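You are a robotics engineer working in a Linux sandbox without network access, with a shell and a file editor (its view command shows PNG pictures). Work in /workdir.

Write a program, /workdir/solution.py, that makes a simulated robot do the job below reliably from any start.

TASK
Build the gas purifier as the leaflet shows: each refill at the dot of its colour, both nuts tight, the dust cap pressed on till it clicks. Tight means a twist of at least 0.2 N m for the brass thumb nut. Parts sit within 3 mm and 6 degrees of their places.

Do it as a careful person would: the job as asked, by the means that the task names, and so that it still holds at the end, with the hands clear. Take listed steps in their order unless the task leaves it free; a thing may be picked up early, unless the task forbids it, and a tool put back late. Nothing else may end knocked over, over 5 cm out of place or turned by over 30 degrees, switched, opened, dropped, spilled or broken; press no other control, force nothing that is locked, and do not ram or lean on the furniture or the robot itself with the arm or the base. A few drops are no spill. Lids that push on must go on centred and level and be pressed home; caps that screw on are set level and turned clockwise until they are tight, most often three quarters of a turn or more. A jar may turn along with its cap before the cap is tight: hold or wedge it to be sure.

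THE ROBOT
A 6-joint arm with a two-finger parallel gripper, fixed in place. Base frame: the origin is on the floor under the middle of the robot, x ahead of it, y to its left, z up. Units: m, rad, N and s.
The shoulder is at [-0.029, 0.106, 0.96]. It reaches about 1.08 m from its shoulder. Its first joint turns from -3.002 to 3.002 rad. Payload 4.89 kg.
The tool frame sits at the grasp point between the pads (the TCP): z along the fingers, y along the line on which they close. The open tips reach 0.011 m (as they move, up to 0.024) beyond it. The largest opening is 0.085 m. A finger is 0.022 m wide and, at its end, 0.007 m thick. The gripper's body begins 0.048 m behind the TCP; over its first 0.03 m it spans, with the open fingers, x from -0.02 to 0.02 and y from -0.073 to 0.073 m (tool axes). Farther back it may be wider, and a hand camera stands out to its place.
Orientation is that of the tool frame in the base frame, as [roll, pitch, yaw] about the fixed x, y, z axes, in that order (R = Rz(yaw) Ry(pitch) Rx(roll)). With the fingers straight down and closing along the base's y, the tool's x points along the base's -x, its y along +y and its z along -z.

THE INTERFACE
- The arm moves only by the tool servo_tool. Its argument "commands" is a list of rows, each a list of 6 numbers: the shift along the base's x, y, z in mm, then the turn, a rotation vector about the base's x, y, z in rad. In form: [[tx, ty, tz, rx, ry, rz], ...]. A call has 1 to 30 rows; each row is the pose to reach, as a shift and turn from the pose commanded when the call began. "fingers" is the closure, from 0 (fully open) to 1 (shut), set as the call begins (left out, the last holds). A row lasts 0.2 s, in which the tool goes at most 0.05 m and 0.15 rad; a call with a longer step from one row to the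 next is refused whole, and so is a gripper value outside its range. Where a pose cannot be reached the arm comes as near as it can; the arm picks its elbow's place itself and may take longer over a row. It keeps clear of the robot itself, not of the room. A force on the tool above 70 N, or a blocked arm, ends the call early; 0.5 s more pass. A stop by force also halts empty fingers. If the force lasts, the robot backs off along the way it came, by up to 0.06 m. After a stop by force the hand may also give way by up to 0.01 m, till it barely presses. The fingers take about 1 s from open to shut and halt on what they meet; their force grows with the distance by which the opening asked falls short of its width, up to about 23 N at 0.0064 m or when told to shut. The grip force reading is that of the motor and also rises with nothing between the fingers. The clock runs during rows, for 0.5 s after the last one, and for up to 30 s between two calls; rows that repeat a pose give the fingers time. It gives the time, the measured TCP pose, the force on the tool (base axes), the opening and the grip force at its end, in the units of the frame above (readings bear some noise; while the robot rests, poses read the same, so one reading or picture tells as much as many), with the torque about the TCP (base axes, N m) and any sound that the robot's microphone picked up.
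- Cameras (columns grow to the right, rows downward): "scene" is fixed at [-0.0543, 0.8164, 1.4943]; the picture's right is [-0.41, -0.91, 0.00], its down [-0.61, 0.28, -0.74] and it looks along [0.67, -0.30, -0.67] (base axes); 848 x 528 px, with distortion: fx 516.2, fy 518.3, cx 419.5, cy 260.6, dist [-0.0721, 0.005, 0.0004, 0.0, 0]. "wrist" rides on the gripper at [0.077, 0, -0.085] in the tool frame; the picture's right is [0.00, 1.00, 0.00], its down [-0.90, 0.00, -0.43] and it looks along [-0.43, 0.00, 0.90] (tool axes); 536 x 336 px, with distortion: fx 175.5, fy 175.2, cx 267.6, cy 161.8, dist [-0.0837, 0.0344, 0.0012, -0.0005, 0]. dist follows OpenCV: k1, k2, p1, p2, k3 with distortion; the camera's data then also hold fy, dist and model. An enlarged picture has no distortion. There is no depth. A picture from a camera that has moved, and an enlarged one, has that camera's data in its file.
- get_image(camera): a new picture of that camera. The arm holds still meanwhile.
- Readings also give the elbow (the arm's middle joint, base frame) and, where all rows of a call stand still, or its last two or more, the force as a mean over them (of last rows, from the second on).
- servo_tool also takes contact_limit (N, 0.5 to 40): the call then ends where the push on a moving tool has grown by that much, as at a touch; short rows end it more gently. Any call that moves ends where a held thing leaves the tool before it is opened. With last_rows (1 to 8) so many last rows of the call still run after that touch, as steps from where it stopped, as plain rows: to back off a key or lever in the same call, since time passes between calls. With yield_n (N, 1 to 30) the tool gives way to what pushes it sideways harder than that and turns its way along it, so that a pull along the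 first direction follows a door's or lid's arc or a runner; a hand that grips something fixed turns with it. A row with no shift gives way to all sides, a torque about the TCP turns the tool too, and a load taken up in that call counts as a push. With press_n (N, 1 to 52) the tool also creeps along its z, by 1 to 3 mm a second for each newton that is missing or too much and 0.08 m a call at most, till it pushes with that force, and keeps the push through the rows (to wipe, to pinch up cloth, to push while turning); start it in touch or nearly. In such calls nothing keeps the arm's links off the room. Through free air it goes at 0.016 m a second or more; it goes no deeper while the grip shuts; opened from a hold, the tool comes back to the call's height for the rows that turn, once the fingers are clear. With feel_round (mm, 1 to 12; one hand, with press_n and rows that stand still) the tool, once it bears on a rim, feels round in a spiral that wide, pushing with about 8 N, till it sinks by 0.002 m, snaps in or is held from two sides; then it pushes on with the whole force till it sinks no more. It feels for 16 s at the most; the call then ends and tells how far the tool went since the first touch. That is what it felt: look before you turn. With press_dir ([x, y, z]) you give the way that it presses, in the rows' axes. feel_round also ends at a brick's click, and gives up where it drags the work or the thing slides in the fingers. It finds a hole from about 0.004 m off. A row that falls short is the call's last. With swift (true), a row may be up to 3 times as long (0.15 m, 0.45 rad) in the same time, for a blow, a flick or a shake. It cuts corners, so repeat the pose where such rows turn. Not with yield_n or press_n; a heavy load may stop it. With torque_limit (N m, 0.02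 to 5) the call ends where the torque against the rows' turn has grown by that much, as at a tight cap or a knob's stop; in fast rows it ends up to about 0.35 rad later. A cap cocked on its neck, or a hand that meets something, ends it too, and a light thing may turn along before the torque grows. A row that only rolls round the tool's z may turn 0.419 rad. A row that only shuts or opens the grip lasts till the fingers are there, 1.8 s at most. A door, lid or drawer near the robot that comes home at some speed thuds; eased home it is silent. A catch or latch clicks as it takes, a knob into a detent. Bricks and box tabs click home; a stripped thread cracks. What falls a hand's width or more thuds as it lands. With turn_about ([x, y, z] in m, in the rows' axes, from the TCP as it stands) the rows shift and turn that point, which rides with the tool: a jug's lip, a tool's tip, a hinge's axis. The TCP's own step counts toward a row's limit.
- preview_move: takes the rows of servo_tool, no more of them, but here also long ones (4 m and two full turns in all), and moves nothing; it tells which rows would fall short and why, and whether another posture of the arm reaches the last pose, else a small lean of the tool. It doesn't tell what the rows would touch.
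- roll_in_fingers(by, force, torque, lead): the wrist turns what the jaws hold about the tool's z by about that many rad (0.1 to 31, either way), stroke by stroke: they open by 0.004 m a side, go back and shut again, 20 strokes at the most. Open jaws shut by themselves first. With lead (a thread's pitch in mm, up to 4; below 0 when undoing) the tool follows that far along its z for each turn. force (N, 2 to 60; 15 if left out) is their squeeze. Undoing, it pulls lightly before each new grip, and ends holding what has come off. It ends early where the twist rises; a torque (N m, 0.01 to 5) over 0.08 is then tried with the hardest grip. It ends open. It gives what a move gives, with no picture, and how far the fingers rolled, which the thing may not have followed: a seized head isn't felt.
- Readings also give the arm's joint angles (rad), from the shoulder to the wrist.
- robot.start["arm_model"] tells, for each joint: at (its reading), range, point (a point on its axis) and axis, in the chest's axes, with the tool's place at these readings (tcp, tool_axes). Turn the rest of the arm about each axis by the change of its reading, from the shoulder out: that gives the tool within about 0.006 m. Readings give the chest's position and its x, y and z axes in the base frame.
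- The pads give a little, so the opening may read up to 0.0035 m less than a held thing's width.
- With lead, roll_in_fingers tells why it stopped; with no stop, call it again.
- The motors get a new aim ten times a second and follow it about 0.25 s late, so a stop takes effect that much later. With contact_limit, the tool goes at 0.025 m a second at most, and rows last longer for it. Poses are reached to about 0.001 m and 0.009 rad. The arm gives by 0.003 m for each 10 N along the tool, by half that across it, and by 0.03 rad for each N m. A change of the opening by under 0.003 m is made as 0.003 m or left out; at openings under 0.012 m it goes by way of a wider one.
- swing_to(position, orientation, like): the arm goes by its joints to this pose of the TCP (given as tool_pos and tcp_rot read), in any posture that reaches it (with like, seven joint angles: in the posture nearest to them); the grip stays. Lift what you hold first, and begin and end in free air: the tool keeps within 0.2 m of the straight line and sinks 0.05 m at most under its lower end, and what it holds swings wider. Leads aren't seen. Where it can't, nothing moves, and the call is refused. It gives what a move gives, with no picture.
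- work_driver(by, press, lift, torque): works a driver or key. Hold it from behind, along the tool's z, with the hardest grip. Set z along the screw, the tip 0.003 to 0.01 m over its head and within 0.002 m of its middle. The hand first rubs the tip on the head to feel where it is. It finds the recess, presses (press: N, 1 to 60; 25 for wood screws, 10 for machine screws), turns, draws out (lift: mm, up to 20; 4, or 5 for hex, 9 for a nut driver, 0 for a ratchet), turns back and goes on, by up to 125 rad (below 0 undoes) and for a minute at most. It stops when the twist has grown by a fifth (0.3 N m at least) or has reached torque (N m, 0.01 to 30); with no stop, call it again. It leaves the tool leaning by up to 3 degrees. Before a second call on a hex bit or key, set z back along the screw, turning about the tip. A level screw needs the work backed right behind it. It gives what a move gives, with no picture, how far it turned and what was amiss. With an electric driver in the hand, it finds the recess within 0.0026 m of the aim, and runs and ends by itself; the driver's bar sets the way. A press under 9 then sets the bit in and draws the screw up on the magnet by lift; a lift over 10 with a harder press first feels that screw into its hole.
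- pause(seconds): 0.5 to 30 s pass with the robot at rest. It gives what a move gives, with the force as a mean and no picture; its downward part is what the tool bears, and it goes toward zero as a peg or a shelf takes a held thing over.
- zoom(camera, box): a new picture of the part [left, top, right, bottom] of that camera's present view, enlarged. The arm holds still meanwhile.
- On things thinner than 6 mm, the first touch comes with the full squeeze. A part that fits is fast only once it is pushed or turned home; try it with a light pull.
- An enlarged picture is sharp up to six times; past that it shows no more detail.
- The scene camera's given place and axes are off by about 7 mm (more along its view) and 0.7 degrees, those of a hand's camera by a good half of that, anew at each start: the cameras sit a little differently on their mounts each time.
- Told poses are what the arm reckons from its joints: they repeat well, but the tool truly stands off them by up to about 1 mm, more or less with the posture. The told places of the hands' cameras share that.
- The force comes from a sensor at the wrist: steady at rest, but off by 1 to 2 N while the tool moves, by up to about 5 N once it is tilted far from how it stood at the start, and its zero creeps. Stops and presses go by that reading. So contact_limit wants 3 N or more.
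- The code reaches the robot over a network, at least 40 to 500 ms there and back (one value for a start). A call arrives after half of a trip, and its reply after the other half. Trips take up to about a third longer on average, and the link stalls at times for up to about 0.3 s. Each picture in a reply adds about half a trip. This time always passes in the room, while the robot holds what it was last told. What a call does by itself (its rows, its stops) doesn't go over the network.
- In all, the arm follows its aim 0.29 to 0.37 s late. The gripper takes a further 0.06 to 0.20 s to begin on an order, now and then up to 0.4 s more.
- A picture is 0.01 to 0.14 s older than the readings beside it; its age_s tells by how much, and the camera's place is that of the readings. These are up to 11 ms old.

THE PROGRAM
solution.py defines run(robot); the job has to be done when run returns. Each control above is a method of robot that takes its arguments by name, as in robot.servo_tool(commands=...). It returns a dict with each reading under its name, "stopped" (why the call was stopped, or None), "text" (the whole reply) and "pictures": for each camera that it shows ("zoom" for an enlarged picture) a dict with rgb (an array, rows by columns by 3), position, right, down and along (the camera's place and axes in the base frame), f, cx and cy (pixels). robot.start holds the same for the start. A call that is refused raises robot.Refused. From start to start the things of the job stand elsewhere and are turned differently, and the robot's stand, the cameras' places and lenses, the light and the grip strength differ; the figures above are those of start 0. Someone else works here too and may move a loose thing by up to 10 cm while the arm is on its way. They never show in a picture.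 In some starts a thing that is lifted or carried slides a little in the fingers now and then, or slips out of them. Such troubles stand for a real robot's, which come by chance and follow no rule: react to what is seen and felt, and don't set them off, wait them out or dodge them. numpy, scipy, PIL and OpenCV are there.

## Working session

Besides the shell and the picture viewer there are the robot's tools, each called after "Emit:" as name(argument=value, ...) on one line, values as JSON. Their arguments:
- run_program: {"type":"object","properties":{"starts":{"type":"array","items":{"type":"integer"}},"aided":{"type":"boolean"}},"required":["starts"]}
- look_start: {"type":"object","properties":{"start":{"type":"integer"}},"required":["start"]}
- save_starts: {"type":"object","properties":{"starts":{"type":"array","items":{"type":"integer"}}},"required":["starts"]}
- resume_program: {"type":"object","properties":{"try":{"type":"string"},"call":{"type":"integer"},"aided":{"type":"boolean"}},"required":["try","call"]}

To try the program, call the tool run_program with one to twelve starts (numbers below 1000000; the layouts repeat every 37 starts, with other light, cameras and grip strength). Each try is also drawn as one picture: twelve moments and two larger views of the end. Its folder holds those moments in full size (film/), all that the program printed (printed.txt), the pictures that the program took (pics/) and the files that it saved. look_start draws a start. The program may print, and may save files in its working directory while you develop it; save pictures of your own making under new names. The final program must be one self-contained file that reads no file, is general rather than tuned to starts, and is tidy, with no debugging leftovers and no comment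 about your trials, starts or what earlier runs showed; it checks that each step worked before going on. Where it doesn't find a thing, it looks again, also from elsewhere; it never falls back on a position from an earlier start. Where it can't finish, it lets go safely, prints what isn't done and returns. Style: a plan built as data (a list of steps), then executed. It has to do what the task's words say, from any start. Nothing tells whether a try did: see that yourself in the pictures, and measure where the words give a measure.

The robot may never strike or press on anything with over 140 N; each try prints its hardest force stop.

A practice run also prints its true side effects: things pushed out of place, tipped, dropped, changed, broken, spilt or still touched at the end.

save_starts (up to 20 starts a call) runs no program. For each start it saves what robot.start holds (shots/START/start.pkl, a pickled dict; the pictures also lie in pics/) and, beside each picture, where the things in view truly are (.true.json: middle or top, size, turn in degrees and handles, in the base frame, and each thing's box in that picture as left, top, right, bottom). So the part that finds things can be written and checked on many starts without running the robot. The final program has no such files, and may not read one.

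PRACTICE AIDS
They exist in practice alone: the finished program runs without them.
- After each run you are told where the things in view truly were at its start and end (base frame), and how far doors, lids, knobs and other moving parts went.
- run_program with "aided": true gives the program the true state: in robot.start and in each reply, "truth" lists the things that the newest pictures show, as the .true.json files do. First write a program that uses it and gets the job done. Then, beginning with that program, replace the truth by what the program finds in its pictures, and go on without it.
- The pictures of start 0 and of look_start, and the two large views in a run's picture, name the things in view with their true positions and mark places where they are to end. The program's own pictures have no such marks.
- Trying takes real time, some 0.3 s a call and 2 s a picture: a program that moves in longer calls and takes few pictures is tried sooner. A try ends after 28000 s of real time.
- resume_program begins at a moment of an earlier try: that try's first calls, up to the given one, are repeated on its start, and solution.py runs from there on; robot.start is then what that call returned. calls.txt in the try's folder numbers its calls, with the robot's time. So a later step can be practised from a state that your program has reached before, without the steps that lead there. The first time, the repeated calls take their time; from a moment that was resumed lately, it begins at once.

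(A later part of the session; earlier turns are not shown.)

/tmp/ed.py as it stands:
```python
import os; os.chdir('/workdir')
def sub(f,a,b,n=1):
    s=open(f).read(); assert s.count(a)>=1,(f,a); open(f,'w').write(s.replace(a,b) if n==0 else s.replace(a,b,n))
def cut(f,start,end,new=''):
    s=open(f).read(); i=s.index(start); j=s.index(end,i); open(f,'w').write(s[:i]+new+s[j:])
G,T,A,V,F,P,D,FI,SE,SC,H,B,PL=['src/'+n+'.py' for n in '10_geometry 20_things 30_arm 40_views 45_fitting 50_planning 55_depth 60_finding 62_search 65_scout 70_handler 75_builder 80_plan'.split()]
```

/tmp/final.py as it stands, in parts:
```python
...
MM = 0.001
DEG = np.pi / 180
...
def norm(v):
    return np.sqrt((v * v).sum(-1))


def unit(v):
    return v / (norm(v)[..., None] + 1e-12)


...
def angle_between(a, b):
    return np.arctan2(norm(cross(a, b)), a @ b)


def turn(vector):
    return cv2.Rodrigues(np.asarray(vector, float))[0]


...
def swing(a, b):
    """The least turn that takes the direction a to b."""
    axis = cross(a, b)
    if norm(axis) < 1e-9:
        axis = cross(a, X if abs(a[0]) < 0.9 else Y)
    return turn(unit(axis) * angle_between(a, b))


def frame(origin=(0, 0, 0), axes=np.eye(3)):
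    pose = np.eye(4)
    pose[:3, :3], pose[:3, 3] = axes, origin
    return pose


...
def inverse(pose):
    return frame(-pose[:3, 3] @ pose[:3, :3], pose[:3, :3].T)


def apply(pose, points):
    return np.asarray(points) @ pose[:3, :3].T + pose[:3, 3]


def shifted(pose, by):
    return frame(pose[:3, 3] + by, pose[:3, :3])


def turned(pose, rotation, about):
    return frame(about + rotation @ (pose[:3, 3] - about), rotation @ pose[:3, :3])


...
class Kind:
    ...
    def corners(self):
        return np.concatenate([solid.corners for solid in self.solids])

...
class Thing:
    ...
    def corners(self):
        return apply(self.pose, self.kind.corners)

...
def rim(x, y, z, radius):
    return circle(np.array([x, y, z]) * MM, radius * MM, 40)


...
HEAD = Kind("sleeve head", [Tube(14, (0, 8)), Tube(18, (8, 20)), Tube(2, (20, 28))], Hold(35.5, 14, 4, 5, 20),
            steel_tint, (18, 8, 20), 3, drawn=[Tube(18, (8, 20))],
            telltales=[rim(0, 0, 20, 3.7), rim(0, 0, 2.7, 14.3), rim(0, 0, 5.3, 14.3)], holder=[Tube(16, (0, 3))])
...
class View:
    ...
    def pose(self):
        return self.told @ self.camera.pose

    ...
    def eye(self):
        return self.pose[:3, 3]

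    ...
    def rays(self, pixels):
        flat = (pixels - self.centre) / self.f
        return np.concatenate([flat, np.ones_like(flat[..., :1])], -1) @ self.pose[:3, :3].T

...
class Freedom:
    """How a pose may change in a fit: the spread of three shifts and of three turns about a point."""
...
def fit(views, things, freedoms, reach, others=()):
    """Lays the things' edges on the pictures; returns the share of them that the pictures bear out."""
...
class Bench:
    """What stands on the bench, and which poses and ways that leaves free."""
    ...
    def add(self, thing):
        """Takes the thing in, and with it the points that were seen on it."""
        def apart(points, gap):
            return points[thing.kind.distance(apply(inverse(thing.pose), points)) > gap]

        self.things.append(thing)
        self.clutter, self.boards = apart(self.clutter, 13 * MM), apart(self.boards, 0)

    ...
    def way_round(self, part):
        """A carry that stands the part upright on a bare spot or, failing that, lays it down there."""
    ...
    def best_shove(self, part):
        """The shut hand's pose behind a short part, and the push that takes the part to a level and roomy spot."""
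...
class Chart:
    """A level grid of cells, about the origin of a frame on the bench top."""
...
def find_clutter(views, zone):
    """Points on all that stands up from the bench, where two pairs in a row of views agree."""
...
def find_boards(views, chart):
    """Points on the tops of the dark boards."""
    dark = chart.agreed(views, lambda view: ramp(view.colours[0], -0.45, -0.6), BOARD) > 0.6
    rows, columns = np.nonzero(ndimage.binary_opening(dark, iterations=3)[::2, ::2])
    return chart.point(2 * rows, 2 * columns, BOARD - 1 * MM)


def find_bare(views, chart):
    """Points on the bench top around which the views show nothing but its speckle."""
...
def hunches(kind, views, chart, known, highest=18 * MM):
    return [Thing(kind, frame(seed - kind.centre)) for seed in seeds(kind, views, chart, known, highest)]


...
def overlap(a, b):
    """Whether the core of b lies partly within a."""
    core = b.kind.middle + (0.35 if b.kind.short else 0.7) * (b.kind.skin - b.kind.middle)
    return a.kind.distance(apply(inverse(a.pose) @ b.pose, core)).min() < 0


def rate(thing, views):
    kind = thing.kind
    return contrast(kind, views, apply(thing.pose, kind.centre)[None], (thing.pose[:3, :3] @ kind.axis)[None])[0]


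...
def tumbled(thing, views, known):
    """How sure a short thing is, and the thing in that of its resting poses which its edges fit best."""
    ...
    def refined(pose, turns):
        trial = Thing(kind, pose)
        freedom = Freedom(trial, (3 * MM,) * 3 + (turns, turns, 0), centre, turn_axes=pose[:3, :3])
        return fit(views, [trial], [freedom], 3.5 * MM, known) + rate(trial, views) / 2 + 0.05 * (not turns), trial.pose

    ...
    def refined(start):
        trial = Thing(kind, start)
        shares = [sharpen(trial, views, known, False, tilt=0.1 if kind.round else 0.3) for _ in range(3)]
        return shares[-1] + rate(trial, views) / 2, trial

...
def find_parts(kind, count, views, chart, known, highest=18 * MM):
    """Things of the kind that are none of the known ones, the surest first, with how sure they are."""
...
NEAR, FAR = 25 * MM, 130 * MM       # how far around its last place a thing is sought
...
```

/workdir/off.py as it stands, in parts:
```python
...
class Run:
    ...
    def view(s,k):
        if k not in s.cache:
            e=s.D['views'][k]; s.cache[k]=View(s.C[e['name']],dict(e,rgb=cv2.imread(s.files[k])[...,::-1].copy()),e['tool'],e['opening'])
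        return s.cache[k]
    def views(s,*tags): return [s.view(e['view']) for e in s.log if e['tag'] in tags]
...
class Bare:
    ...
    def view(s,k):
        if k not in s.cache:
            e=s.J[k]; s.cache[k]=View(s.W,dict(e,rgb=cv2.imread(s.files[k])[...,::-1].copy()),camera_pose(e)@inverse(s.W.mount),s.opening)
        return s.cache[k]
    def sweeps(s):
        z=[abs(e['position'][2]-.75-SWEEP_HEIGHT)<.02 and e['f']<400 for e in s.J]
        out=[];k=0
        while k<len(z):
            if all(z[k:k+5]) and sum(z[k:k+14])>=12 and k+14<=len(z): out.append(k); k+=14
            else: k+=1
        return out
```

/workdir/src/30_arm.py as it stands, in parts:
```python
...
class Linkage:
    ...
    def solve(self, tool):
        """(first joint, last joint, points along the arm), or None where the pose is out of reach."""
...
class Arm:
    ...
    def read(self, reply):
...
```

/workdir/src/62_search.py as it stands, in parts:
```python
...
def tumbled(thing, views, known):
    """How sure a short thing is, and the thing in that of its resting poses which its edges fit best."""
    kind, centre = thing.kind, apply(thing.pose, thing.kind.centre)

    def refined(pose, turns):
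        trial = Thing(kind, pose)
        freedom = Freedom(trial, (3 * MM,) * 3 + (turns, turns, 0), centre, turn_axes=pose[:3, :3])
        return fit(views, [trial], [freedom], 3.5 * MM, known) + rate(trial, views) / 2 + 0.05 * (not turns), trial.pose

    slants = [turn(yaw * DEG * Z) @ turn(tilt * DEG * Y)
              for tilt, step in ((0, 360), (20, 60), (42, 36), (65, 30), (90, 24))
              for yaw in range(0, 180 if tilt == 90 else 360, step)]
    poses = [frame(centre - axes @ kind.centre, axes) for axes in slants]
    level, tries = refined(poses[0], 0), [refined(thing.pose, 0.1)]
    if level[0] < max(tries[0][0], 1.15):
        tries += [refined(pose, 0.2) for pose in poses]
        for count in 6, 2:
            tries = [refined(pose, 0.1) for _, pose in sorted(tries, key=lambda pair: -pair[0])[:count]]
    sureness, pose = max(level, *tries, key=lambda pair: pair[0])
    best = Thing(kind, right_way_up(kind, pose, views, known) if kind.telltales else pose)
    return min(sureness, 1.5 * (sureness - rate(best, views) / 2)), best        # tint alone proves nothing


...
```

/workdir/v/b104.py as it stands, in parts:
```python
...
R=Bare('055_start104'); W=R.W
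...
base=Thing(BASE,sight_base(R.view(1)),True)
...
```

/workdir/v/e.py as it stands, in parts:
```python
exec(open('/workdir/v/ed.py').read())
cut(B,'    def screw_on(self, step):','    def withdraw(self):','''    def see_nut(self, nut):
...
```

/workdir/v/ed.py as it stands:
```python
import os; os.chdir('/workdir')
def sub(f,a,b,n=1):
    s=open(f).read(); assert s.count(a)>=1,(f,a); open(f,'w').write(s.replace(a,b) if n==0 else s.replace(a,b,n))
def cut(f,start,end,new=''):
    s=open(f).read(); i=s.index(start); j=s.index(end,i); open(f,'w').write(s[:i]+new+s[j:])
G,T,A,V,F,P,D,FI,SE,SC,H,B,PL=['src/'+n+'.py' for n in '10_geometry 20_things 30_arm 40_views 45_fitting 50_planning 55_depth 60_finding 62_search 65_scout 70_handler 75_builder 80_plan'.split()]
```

View /workdir/v/a.png

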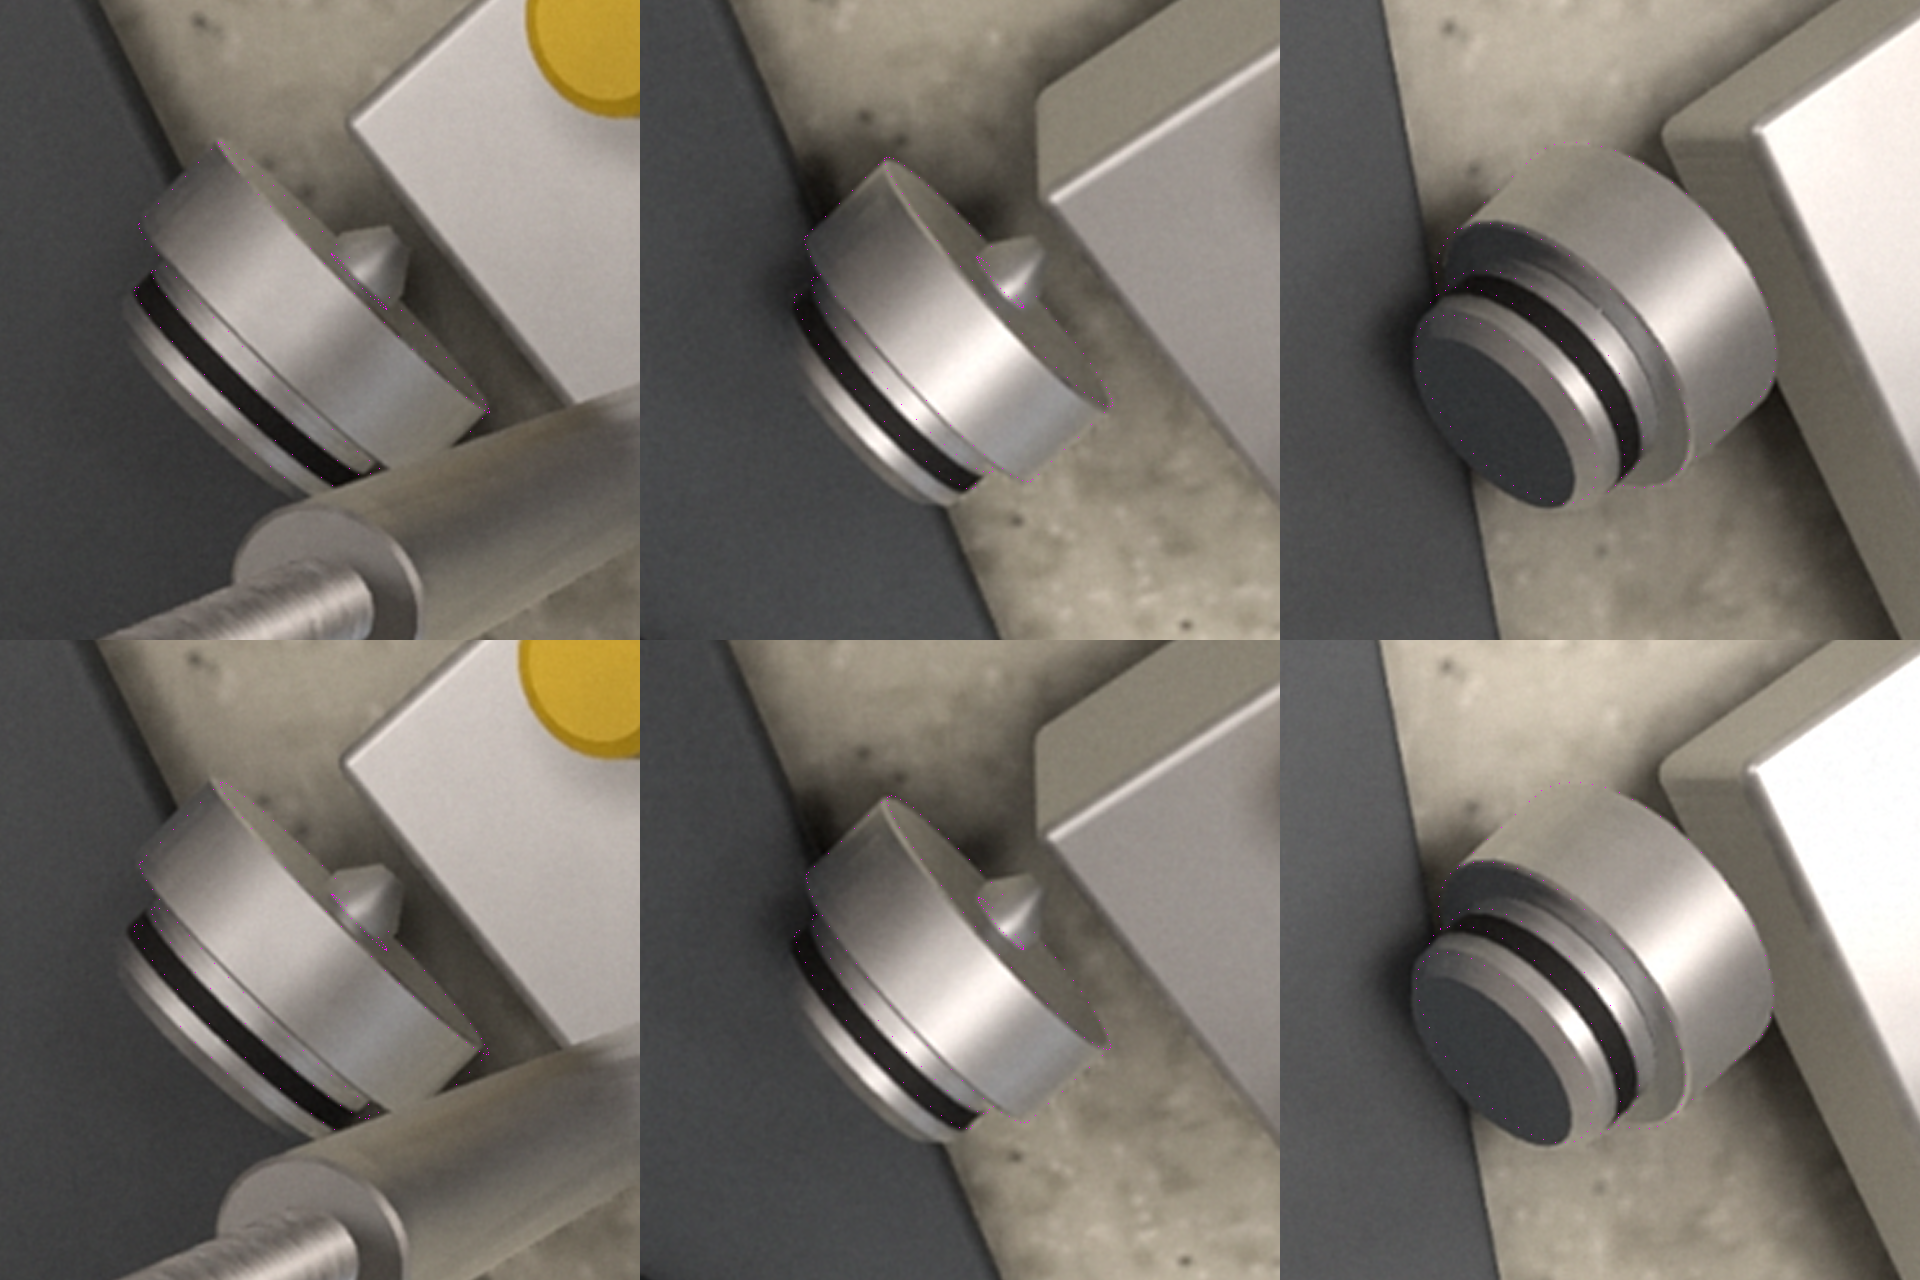

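```bash
cd /workdir; cat > v/t.py <<'EOF'
exec(open('/workdir/v/b104.py').read())
C=np.array([.7844,.3554,.7677]); A=unit(np.array([-.9,.38,-.23]))
rng=np.random.default_rng(0)
models={'disc':HEAD,'+tell':replace(HEAD,marks=HEAD.telltales),'+oring':replace(HEAD,marks=HEAD.telltales[1:]),'+oring+end':replace(HEAD,marks=HEAD.telltales[1:]+[rim(0,0,0,11.7)])}
for name,K in models.items():
  for ks in (208,266,386):
    vs=[R.view(k) for k in range(ks,ks+3)]
    res=[]; rng=np.random.default_rng(0)
    for n in range(30):
        ax=swing(Z,unit(A+rng.normal(size=3)*.13))
        T=Thing(K,frame(C+rng.normal(size=3)*2.5*MM-ax@HEAD.centre,ax))
        for _ in range(2): s=fit(vs,[T],[Freedom(T,(3*MM,)*3+(.1,.1,0),T.middle,turn_axes=T.pose[:3,:3])],3.5*MM,now)
        res.append((s,T))
    res.sort(key=lambda p:-p[0])
    s,T=res[0]; print(name,ks,round(s,2),np.round((T.middle-C)/MM,1),np.round(T.pose[:3,2],2),round(rate(T,vs),2),'good',sum(norm(t.middle-C)<1.2*MM for _,t in res),np.round([s for s,_ in res][::3],2))
EOF
time timeout 560 python3 v/t.py
```

```text
cal 1.0 [0.66710565 0.45498334 0.83863902]
disc 208 0.52 [-0.1 -0.1  0. ] [-0.9   0.37 -0.24] 0.51 good 13 [0.52 0.51 0.5  0.49 0.43 0.28 0.25 0.24 0.23 0.2 ]
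disc 266 0.64 [-0.1 -0.3  0.4] [-0.9   0.38 -0.22] 0.37 good 12 [0.64 0.63 0.63 0.62 0.4  0.34 0.28 0.26 0.24 0.21]
disc 386 0.61 [-0.   0.1 -0.1] [-0.89  0.39 -0.22] 0.43 good 14 [0.61 0.6  0.6  0.58 0.54 0.32 0.28 0.25 0.25 0.21]
+tell 208 0.47 [ 0.  -0.1  0.2] [-0.91  0.36 -0.23] 0.45 good 7 [0.47 0.45 0.41 0.32 0.29 0.28 0.27 0.26 0.21 0.18]
+tell 266 0.59 [-0.2 -0.4  0.5] [-0.9   0.38 -0.22] 0.36 good 12 [0.59 0.58 0.58 0.58 0.35 0.32 0.28 0.23 0.22 0.19]
+tell 386 0.61 [-0.  -0.2  0.3] [-0.9   0.37 -0.22] 0.41 good 5 [0.61 0.6  0.41 0.37 0.33 0.3  0.27 0.22 0.21 0.2 ]
+oring 208 0.49 [ 0.  -0.   0.1] [-0.9   0.37 -0.23] 0.46 good 9 [0.49 0.47 0.45 0.36 0.29 0.27 0.26 0.24 0.22 0.18]
+oring 266 0.62 [-0.1 -0.4  0.5] [-0.9   0.38 -0.22] 0.37 good 13 [0.62 0.62 0.61 0.61 0.35 0.33 0.27 0.25 0.21 0.2 ]
+oring 386 0.62 [-0.  -0.2  0.3] [-0.9   0.37 -0.22] 0.41 good 9 [0.62 0.62 0.61 0.41 0.34 0.28 0.26 0.24 0.23 0.22]
+oring+end 208 0.45 [-0.3 -0.1  0.4] [-0.9   0.37 -0.2 ] 0.42 good 8 [0.45 0.42 0.42 0.35 0.31 0.3  0.26 0.24 0.22 0.18]
+oring+end 266 0.57 [-0.1 -0.4  0.5] [-0.9   0.38 -0.22] 0.37 good 10 [0.57 0.57 0.56 0.49 0.32 0.27 0.26 0.24 0.23 0.21]
+oring+end 386 0.58 [ 0.  -0.2  0.1] [-0.9   0.37 -0.22] 0.41 good 9 [0.58 0.57 0.5  0.39 0.31 0.29 0.25 0.22 0.21 0.19]
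real	1m14.003s
user	1m13.968s
sys	0m0.197s
```

```bash
cd /workdir; cat > v/t.py <<'EOF'
exec(open('/workdir/v/b104.py').read())
C=np.array([.7844,.3554,.7677]); A=unit(np.array([-.9,.38,-.23]))
b=Bench(R.arm.linkage,top); views=[R.view(k) for k in range(214,228)]
b.clutter=find_clutter(views[5:],zone); b.boards,b.bare=find_boards(views,chart),find_bare(views,chart)
now=[t for t in now if not (t.kind is HEAD and t is now[15])]
for t in now: b.add(t)
ax=swing(Z,A); T=Thing(HEAD,frame(C-ax@HEAD.centre,ax)); b.add(T)
print(apply(inverse(base.pose),C)/MM)
t0=time.time(); c=b.way_round(T); print(time.time()-t0,c and (c.cost,(c.taken@c.grip).round(2),c.left.round(2)))
t0=time.time(); c=b.best_shove(T); print(time.time()-t0,c)
print(len(R.files),R.sweeps())
for k in range(190,len(R.files)):
    v=R.view(k); ray=v.rays(v.size/2.); p=v.eye+ray*(top+.012-v.eye[2])/ray[2]
    print(k,R.calls[k],np.round(p[:2],3),int(v.f),end=' | ')
    R.cache={}
EOF
time timeout 560 python3 v/t.py
```

```text
cal 1.0 [0.66710565 0.45498334 0.83863902]
[142.17354875  -0.18152245  16.56097937]
6.448457717895508 (np.float64(3.8503655664863055), array([[-0.92,  0.39, -0.03,  0.79],
       [ 0.39,  0.92,  0.01,  0.35],
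       [ 0.03,  0.  , -1.  ,  0.78],
       [ 0.  ,  0.  ,  0.  ,  1.  ]]), array([[-0.  ,  0.43, -0.9 ,  0.48],
       [ 0.  , -0.9 , -0.43,  0.43],
       [-1.  , -0.  ,  0.  ,  0.78],
       [ 0.  ,  0.  ,  0.  ,  1.  ]]))
3.405646800994873 None
535 [7, 89, 194, 214, 240, 284, 300, 329, 372, 392, 408, 451, 467, 493]
190 661 [0.914 0.174] 989 | 191 663 [0.916 0.181] 1015 | 192 665 [0.912 0.187] 990 | 193 667 [0.917 0.181] 945 | 194 677 [0.349 0.699] 273 | 195 679 [0.453 0.526] 273 | 196 681 [0.561 0.359] 273 | 197 684 [0.667 0.188] 273 | 198 686 [0.771 0.02 ] 273 | 199 688 [1.056 0.15 ] 297 | 200 690 [0.996 0.24 ] 297 | 201 692 [0.937 0.334] 297 | 202 694 [0.876 0.43 ] 297 | 203 696 [0.821 0.521] 297 | 204 698 [0.764 0.616] 297 | 205 700 [0.704 0.705] 297 | 206 702 [0.646 0.803] 297 | 207 704 [0.588 0.896] 297 | 208 706 [0.787 0.345] 925 | 209 708 [0.791 0.356] 1015 | 210 710 [0.779 0.362] 923 | 211 712 [0.774 0.352] 313 | 212 714 [0.765 0.325] 394 | 213 716 [0.783 0.328] 313 | 214 720 [0.328 0.711] 273 | 215 722 [0.452 0.553] 273 | 216 724 [0.572 0.392] 273 | 217 726 [0.692 0.232] 273 | 218 728 [0.811 0.073] 273 | 219 730 [1.072 0.219] 297 | 220 732 [1.014 0.315] 297 | 221 734 [0.95  0.403] 297 | 222 736 [0.882 0.488] 297 | 223 738 [0.817 0.578] 297 | 224 740 [0.751 0.665] 297 | 225 742 [0.685 0.753] 297 | 226 744 [0.617 0.841] 297 | 227 746 [0.556 0.922] 297 | 228 748 [0.634 0.424] 960 | 229 750 [0.638 0.445] 1021 | 230 752 [0.617 0.449] 960 | 231 755 [0.597 0.447] 320 | 232 757 [0.622 0.419] 451 | 233 759 [0.632 0.398] 320 | 234 761 [0.665 0.45 ] 955 | 235 763 [0.675 0.483] 1021 | 236 765 [0.639 0.485] 955 | 237 767 [0.469 0.526] 956 | 238 769 [0.471 0.524] 1015 | 239 771 [0.474 0.521] 960 | 240 776 [0.267 0.687] 273 | 241 778 [0.403 0.538] 273 | 242 780 [0.534 0.39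 ] 273 | 243 782 [0.67 0.24] 273 | 244 784 [0.802 0.092] 273 | 245 786 [1.057 0.268] 297 | 246 788 [0.986 0.351] 297 | 247 791 [0.912 0.432] 297 | 248 793 [0.836 0.514] 297 | 249 795 [0.765 0.596] 297 | 250 797 [0.688 0.678] 297 | 251 799 [0.616 0.759] 297 | 252 801 [0.543 0.839] 297 | 253 803 [0.47 0.92] 297 | 254 805 [0.368 0.951] 996 | 255 807 [0.381 0.946] 1019 | 256 809 [0.392 0.941] 996 | 257 811 [0.361 0.908] 374 | 258 813 [0.353 0.908] 369 | 259 815 [0.351 0.912] 372 | 260 817 [0.37  1.002] 994 | 261 819 [0.375 1.   ] 1015 | 262 821 [0.382 0.995] 996 | 263 824 [0.409 0.954] 992 | 264 826 [0.403 0.956] 1015 | 265 828 [0.396 0.959] 994 | 266 830 [0.774 0.346] 852 | 267 832 [0.786 0.372] 1021 | 268 834 [0.758 0.379] 852 | 269 836 [0.754 0.373] 302 | 270 838 [0.756 0.336] 386 | 271 840 [0.775 0.327] 304 | 272 842 [0.421 0.982] 994 | 273 844 [0.423 0.981] 1015 | 274 846 [0.424 0.978] 994 | 275 848 [0.397 0.949] 455 | 276 850 [0.398 0.948] 449 | 277 852 [0.402 0.946] 443 | 278 854 [0.382 1.004] 994 | 279 856 [0.39  1.005] 1017 | 280 859 [0.394 1.   ] 996 | 281 861 [0.311 0.888] 990 | 282 863 [0.305 0.893] 1015 | 283 865 [0.298 0.892] 992 | 284 868 [0.346 0.697] 273 | 285 870 [0.455 0.529] 273 | 286 872 [0.56  0.358] 273 | 287 874 [0.667 0.189] 273 | 288 876 [0.77 0.02] 273 | 289 878 [1.056 0.149] 297 | 290 880 [0.996 0.241] 297 | 291 882 [0.938 0.335] 297 | 292 884 [0.879 0.428] 297 | 293 886 [0.819 0.521] 297 | 294 888 [0.766 0.615] 297 | 295 890 [0.702 0.708] 297 | 296 892 [0.647 0.801] 297 | 297 894 [0.589 0.894] 297 | 298 896 [0.614 1.025] 1021 | 299 898 [0.578 0.999] 566 | 300 904 [0.332 0.711] 273 | 301 906 [0.452 0.552] 273 | 302 908 [0.569 0.392] 273 | 303 910 [0.692 0.232] 273 | 304 912 [0.812 0.073] 273 | 305 914 [1.072 0.219] 297 | 306 916 [1.015 0.313] 297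 | 307 918 [0.951 0.403] 297 | 308 920 [0.882 0.491] 297 | 309 922 [0.816 0.577] 297 | 310 924 [0.751 0.664] 297 | 311 926 [0.685 0.751] 297 | 312 928 [0.617 0.84 ] 297 | 313 930 [0.554 0.93 ] 297 | 314 932 [0.639 0.434] 958 | 315 934 [0.64  0.448] 1017 | 316 936 [0.626 0.451] 958 | 317 938 [0.609 0.451] 325 | 318 940 [0.623 0.421] 451 | 319 942 [0.638 0.41 ] 325 | 320 944 [0.641 0.425] 958 | 321 946 [0.648 0.451] 1021 | 322 948 [0.62  0.453] 958 | 323 951 [0.476 0.533] 955 | 324 953 [0.485 0.533] 1015 | 325 955 [0.489 0.523] 960 | 326 957 [0.546 0.585] 958 | 327 959 [0.543 0.587] 1013 | 328 961 [0.541 0.59 ] 958 | 329 964 [0.267 0.688] 273 | 330 966 [0.401 0.54 ] 273 | 331 968 [0.535 0.39 ] 273 | 332 970 [0.669 0.242] 273 | 333 972 [0.802 0.093] 273 | 334 974 [1.057 0.267] 297 | 335 976 [0.986 0.353] 297 | 336 978 [0.912 0.432] 297 | 337 980 [0.836 0.512] 297 | 338 982 [0.764 0.594] 297 | 339 984 [0.69  0.676] 297 | 340 986 [0.616 0.762] 297 | 341 988 [0.545 0.84 ] 297 | 342 990 [0.468 0.922] 297 | 343 993 [0.37  0.948] 996 | 344 995 [0.383 0.945] 1019 | 345 997 [0.393 0.939] 996 | 346 999 [0.364 0.905] 375 | 347 1001 [0.354 0.907] 369 | 348 1003 [0.352 0.91 ] 372 | 349 1005 [0.402 0.954] 992 | 350 1007 [0.405 0.953] 1015 | 351 1009 [0.409 0.949] 992 | 352 1011 [0.38  0.997] 996 | 353 1013 [0.376 1.001] 1017 | 354 1015 [0.368 1.003] 996 | 355 1017 [0.362 1.083] 1015 | 356 1019 [0.77  0.346] 852 | 357 1021 [0.781 0.372] 1019 | 358 1023 [0.754 0.381] 864 | 359 1025 [0.749 0.373] 302 | 360 1028 [0.752 0.337] 389 | 361 1030 [0.771 0.328] 303 | 362 1032 [0.418 0.979] 994 | 363 1034 [0.421 0.978] 1015 | 364 1036 [0.422 0.977] 994 | 365 1038 [0.395 0.947] 451 | 366 1040 [0.395 0.947] 449 | 367 1042 [0.4   0.946] 447 | 368 1044 [0.38  1.006] 996 | 369 1046 [0.387 1.005] 1015 |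 370 1048 [0.392 1.001] 996 | 371 1050 [0.364 1.081] 1015 | 372 1055 [0.348 0.698] 273 | 373 1057 [0.455 0.529] 273 | 374 1059 [0.56  0.356] 273 | 375 1061 [0.666 0.189] 273 | 376 1063 [0.772 0.021] 273 | 377 1065 [1.055 0.148] 297 | 378 1067 [0.997 0.241] 297 | 379 1069 [0.938 0.336] 297 | 380 1071 [0.88  0.429] 297 | 381 1073 [0.818 0.522] 297 | 382 1075 [0.764 0.615] 297 | 383 1077 [0.704 0.708] 297 | 384 1079 [0.647 0.802] 297 | 385 1081 [0.586 0.894] 297 | 386 1084 [0.786 0.343] 941 | 387 1086 [0.788 0.352] 1013 | 388 1088 [0.78  0.355] 941 | 389 1090 [0.775 0.344] 316 | 390 1092 [0.763 0.322] 397 | 391 1094 [0.782 0.328] 316 | 392 1097 [0.329 0.711] 273 | 393 1099 [0.451 0.552] 273 | 394 1101 [0.57  0.393] 273 | 395 1103 [0.691 0.231] 273 | 396 1105 [0.814 0.072] 273 | 397 1107 [1.081 0.227] 297 | 398 1109 [1.016 0.314] 297 | 399 1111 [0.948 0.401] 297 | 400 1113 [0.881 0.489] 297 | 401 1115 [0.819 0.577] 297 | 402 1117 [0.75  0.667] 297 | 403 1119 [0.685 0.751] 297 | 404 1121 [0.619 0.841] 297 | 405 1123 [0.552 0.928] 297 | 406 1125 [0.622 1.019] 1023 | 407 1127 [0.585 0.996] 572 | 408 1132 [0.267 0.687] 273 | 409 1134 [0.402 0.537] 273 | 410 1136 [0.536 0.39 ] 273 | 411 1138 [0.669 0.241] 273 | 412 1140 [0.802 0.094] 273 | 413 1142 [1.06 0.27] 297 | 414 1144 [0.985 0.352] 297 | 415 1146 [0.909 0.43 ] 297 | 416 1149 [0.835 0.514] 297 | 417 1151 [0.764 0.593] 297 | 418 1153 [0.69  0.679] 297 | 419 1155 [0.616 0.757] 297 | 420 1157 [0.542 0.84 ] 297 | 421 1159 [0.469 0.924] 297 | 422 1161 [0.368 0.951] 996 | 423 1163 [0.381 0.946] 1019 | 424 1165 [0.391 0.941] 996 | 425 1167 [0.361 0.908] 377 | 426 1169 [0.353 0.909] 369 | 427 1171 [0.351 0.911] 372 | 428 1173 [0.399 0.954] 992 | 429 1175 [0.407 0.951] 1015 | 430 1177 [0.414 0.948] 992 | 431 1179 [0.379 1.001] 996 |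 432 1181 [0.373 1.005] 1015 | 433 1183 [0.367 1.008] 996 | 434 1185 [0.361 1.086] 1017 | 435 1187 [0.772 0.345] 852 | 436 1189 [0.784 0.371] 1021 | 437 1191 [0.756 0.379] 866 | 438 1194 [0.751 0.371] 302 | 439 1196 [0.753 0.334] 383 | 440 1198 [0.772 0.326] 303 | 441 1200 [0.42  0.981] 994 | 442 1202 [0.423 0.98 ] 1015 | 443 1204 [0.425 0.979] 994 | 444 1206 [0.397 0.948] 451 | 445 1208 [0.397 0.947] 449 | 446 1210 [0.402 0.946] 443 | 447 1212 [0.382 1.006] 996 | 448 1214 [0.39  1.004] 1017 | 449 1216 [0.394 1.   ] 996 | 450 1218 [0.366 1.075] 1015 | 451 1221 [0.35  0.698] 273 | 452 1223 [0.453 0.529] 273 | 453 1225 [0.559 0.359] 273 | 454 1227 [0.668 0.189] 273 | 455 1229 [0.772 0.019] 273 | 456 1231 [1.054 0.148] 297 | 457 1233 [0.995 0.242] 297 | 458 1235 [0.937 0.335] 297 | 459 1237 [0.879 0.428] 297 | 460 1239 [0.821 0.521] 297 | 461 1241 [0.763 0.614] 297 | 462 1243 [0.703 0.708] 297 | 463 1245 [0.65  0.801] 297 | 464 1247 [0.588 0.895] 297 | 465 1249 [0.616 1.027] 1021 | 466 1251 [0.578 1.002] 560 | 467 1256 [0.331 0.712] 273 | 468 1258 [0.449 0.552] 273 | 469 1260 [0.571 0.392] 273 | 470 1263 [0.692 0.233] 273 | 471 1265 [0.812 0.072] 273 | 472 1267 [1.081 0.226] 297 | 473 1269 [1.016 0.313] 297 | 474 1271 [0.95  0.402] 297 | 475 1273 [0.88  0.488] 297 | 476 1275 [0.817 0.578] 297 | 477 1277 [0.751 0.663] 297 | 478 1279 [0.684 0.754] 297 | 479 1281 [0.619 0.841] 297 | 480 1283 [0.554 0.928] 297 | 481 1285 [0.629 0.42 ] 955 | 482 1287 [0.634 0.441] 1019 | 483 1289 [0.613 0.444] 955 | 484 1291 [0.596 0.445] 325 | 485 1293 [0.619 0.414] 444 | 486 1295 [0.631 0.396] 324 | 487 1297 [0.684 0.399] 925 | 488 1299 [0.69  0.418] 1019 | 489 1301 [0.669 0.422] 925 | 490 1303 [0.466 0.53 ] 958 | 491 1305 [0.476 0.53 ] 1017 | 492 1307 [0.478 0.518] 956 | 493 1311 [0.266 0.687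] 273 | 494 1313 [0.403 0.539] 273 | 495 1315 [0.536 0.39 ] 273 | 496 1317 [0.667 0.242] 273 | 497 1319 [0.803 0.091] 273 | 498 1321 [1.058 0.27 ] 297 | 499 1323 [0.985 0.351] 297 | 500 1325 [0.912 0.433] 297 | 501 1327 [0.835 0.51 ] 297 | 502 1329 [0.762 0.597] 297 | 503 1331 [0.692 0.678] 297 | 504 1333 [0.617 0.757] 297 | 505 1335 [0.545 0.841] 297 | 506 1337 [0.466 0.923] 297 | 507 1339 [0.37  0.946] 996 | 508 1341 [0.382 0.943] 1019 | 509 1343 [0.393 0.938] 996 | 510 1345 [0.363 0.907] 377 | 511 1347 [0.354 0.907] 369 | 512 1349 [0.352 0.91 ] 372 | 513 1351 [0.368 1.003] 996 | 514 1353 [0.375 1.001] 1017 | 515 1355 [0.381 0.998] 996 | 516 1357 [0.408 0.951] 994 | 517 1359 [0.402 0.955] 1015 | 518 1361 [0.395 0.957] 992 | 519 1364 [0.772 0.348] 866 | 520 1366 [0.784 0.373] 1019 | 521 1368 [0.757 0.382] 866 | 522 1370 [0.752 0.375] 304 | 523 1372 [0.756 0.339] 388 | 524 1374 [0.773 0.329] 304 | 525 1376 [0.421 0.981] 994 | 526 1378 [0.423 0.981] 1015 | 527 1380 [0.424 0.978] 992 | 528 1382 [0.397 0.948] 451 | 529 1384 [0.397 0.947] 449 | 530 1386 [0.403 0.946] 447 | 531 1388 [0.384 1.002] 994 | 532 1390 [0.392 1.002] 1017 | 533 1392 [0.397 0.998] 996 | 534 1394 [0.465 1.051] 1015 | 
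real	0m26.854s
user	0m18.242s
sys	0m6.532s
```

```bash
cd /workdir; cp -r src src_old55; cat > v/e1.py <<'EOF'
exec(open('/workdir/v/ed.py').read())
sub(SE,'''        for count in 6, 2:
            tries = [refined(pose, 0.1) for _, pose in sorted(tries, key=lambda pair: -pair[0])[:count]]
''','''        for count, jolts in (6, 0), (3, 5), (2, 5), (2, 0):
            leaders = [pose for _, pose in sorted(tries, key=lambda pair: -pair[0])[:count]]
            tries = [refined(pose, 0.1) for pose in leaders + [jolted(pose) for pose in leaders * jolts]]
''')
sub(SE,'''    kind, centre = thing.kind, apply(thing.pose, thing.kind.centre)

''','''    kind, centre, chance = thing.kind, apply(thing.pose, thing.kind.centre), np.random.default_rng(0)

    def jolted(pose):
        return shifted(turned(pose, turn(chance.normal(0, 0.12, 3)), centre), chance.normal(0, 2.5 * MM, 3))

''')
EOF
python3 v/e1.py
cat > v/t.py <<'EOF'
exec(open('/workdir/v/b104.py').read())
C=np.array([.7844,.3554,.7677]); A=unit(np.array([-.9,.38,-.23]))
now=[t for t in now if not (t.kind is HEAD and t is now[15])]
def centre(vs):
    M=np.zeros((3,3)); r=np.zeros(3)
    for v in vs:
        d=unit(v.rays(v.size/2.)); P=np.eye(3)-np.outer(d,d); M+=P; r+=P@v.eye
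    return np.linalg.solve(M,r)
for ks in map(int,sys.argv[1:]):
    vs=[R.view(k) for k in range(ks,ks+3)]; c=centre(vs); part=Thing(HEAD,frame(c-HEAD.middle))
    low=part.corners[:,2].min(); floor=low-9*MM if low>top+20*MM else top; r=HEAD.extent+NEAR
    ch=Chart(frame(np.r_[c[:2],floor]),(r,r))
    found=[t for _,t in find_parts(HEAD,1,vs,ch,now)[:1]]
    found+=[part]+hunches(HEAD,vs,ch,now+found)[:2]
    out=[]
    for l in found:
        t0=time.time(); s,T=tumbled(l,vs,now)
        out.append(f"{s:.2f} lead{np.round((l.middle-C)/MM)} ->{np.round((T.middle-C)/MM)} {angle_between(T.pose[:3,2],A)/DEG:.0f}deg ov{int(any(overlap(o,T) for o in now))} {time.time()-t0:.0f}s")
    print(ks,' | '.join(out),flush=True); R.cache={}
EOF
(timeout 560 python3 v/t.py 208 266 356 386 435 519 228 234 > /tmp/o1 &  timeout 560 python3 v/t.py 237 254 260 263 272 281 320 323 326 487 > /tmp/o2; wait); cat /tmp/o1 /tmp/o2
```

```text
cal 1.0 [0.66710565 0.45498334 0.83863902]
208 0.38 lead[-3. -3. 14.] ->[-1. -3. 10.] 13deg ov0 21s
266 0.34 lead[-21.   6.  34.] ->[-17.   6.  33.] 151deg ov0 18s | 0.25 lead[-66.  47.  25.] ->[-64.  37.  30.] 90deg ov0 19s
356 0.29 lead[-26.   7.  34.] ->[-26.   9.  36.] 60deg ov0 19s | 0.33 lead[-26.  47.  37.] ->[-25.  48.  34.] 33deg ov0 19s | 0.24 lead[-71.  47.  25.] ->[-75.  45.  24.] 91deg ov0 18s
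386 0.42 lead[-3. -7.  9.] ->[-0. -4.  7.] 3deg ov0 19s
435 0.30 lead[-24.   6.  35.] ->[-24.   6.  34.] 33deg ov0 19s | 0.33 lead[-23.  46.  26.] ->[-25.  49.  34.] 147deg ov0 20s | 0.29 lead[-68.  46.  26.] ->[-67.  46.  27.] 103deg ov0 18s
519 0.27 lead[-23.   8.  34.] ->[-23.  10.  32.] 117deg ov0 18s | 0.37 lead[-25.  49.  37.] ->[-25.  48.  35.] 35deg ov0 16s | 0.31 lead[-68.  39.  25.] ->[-67.  39.  24.] 122deg ov0 18s
228 0.23 lead[-162.   79.   27.] ->[-156.   85.   28.] 90deg ov0 19s | 0.25 lead[-207.  119.   18.] ->[-204.  118.   19.] 105deg ov0 17s | 0.20 lead[-149.   84.   18.] ->[-151.   85.   20.] 78deg ov0 19s
234 0.38 lead[-135.  110.   42.] ->[-137.  107.   41.] 145deg ov0 18s | 0.24 lead[-145.   88.   33.] ->[-145.   86.   29.] 22deg ov0 18s
cal 1.0 [0.66710565 0.45498334 0.83863902]
237 0.11 lead[-314.  167.   -0.] ->[-319.  159.   -9.] 94deg ov0 16s
254 0.43 lead[-411.  573.   24.] ->[-413.  568.   26.] 32deg ov0 15s | 0.20 lead[-455.  613.   27.] ->[-457.  608.   30.] 29deg ov0 15s | 0.36 lead[-393.  593.   15.] ->[-395.  591.   18.] 63deg ov0 15s
260 0.23 lead[-413.  631.   12.] ->[-415.  633.    9.] 65deg ov0 14s | 0.27 lead[-420.  649.    8.] ->[-416.  646.   11.] 115deg ov0 15s | 0.37 lead[-373.  596.   -4.] ->[-373.  598.   -5.] 150deg ov0 16s
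263 0.44 lead[-386.  591.   12.] ->[-390.  587.    9.] 33deg ov0 17s | 0.24 lead[-398.  631.    8.] ->[-398.  630.   15.] 40deg ov0 17s
272 0.29 lead[-363.  622.   -1.] ->[-360.  617.   -3.] 154deg ov0 15s | 0.35 lead[-408.  659.    8.] ->[-405.  658.    5.] 40deg ov0 15s | 0.27 lead[-368.  662.   -4.] ->[-365.  660.   -3.] 114deg ov0 15s
281 0.27 lead[-482.  528.   10.] ->[-473.  530.   19.] 64deg ov0 15s | 0.14 lead[-442.  568.   -4.] ->[-440.  570.   -5.] 52deg ov0 14s | 0.16 lead[-489.  568.    8.] ->[-492.  573.   11.] 136deg ov0 14s
320 0.50 lead[-157.   82.   32.] ->[-159.   84.   30.] 86deg ov0 19s | 0.22 lead[-201.  122.   23.] ->[-201.  120.   20.] 85deg ov0 18s | 0.25 lead[-151.   85.   23.] ->[-155.   85.   25.] 90deg ov0 19s
323 0.23 lead[-304.  171.   11.] ->[-309.  166.   16.] 156deg ov0 16s | 0.23 lead[-309.  169.    8.] ->[-309.  164.   13.] 156deg ov0 14s | 0.06 lead[-349.  211.    8.] ->[-356.  203.   10.] 108deg ov0 14s
326 0.27 lead[-242.  231.    0.] ->[-241.  225.    1.] 157deg ov0 16s
487 0.45 lead[-110.   54.   24.] ->[-109.   57.   26.] 87deg ov0 16s | 0.26 lead[-155.   94.   27.] ->[-155.   94.   22.] 130deg ov0 12s | 0.31 lead[-97.  57.  15.] ->[-96.  55.  20.] 109deg ov0 11s
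```

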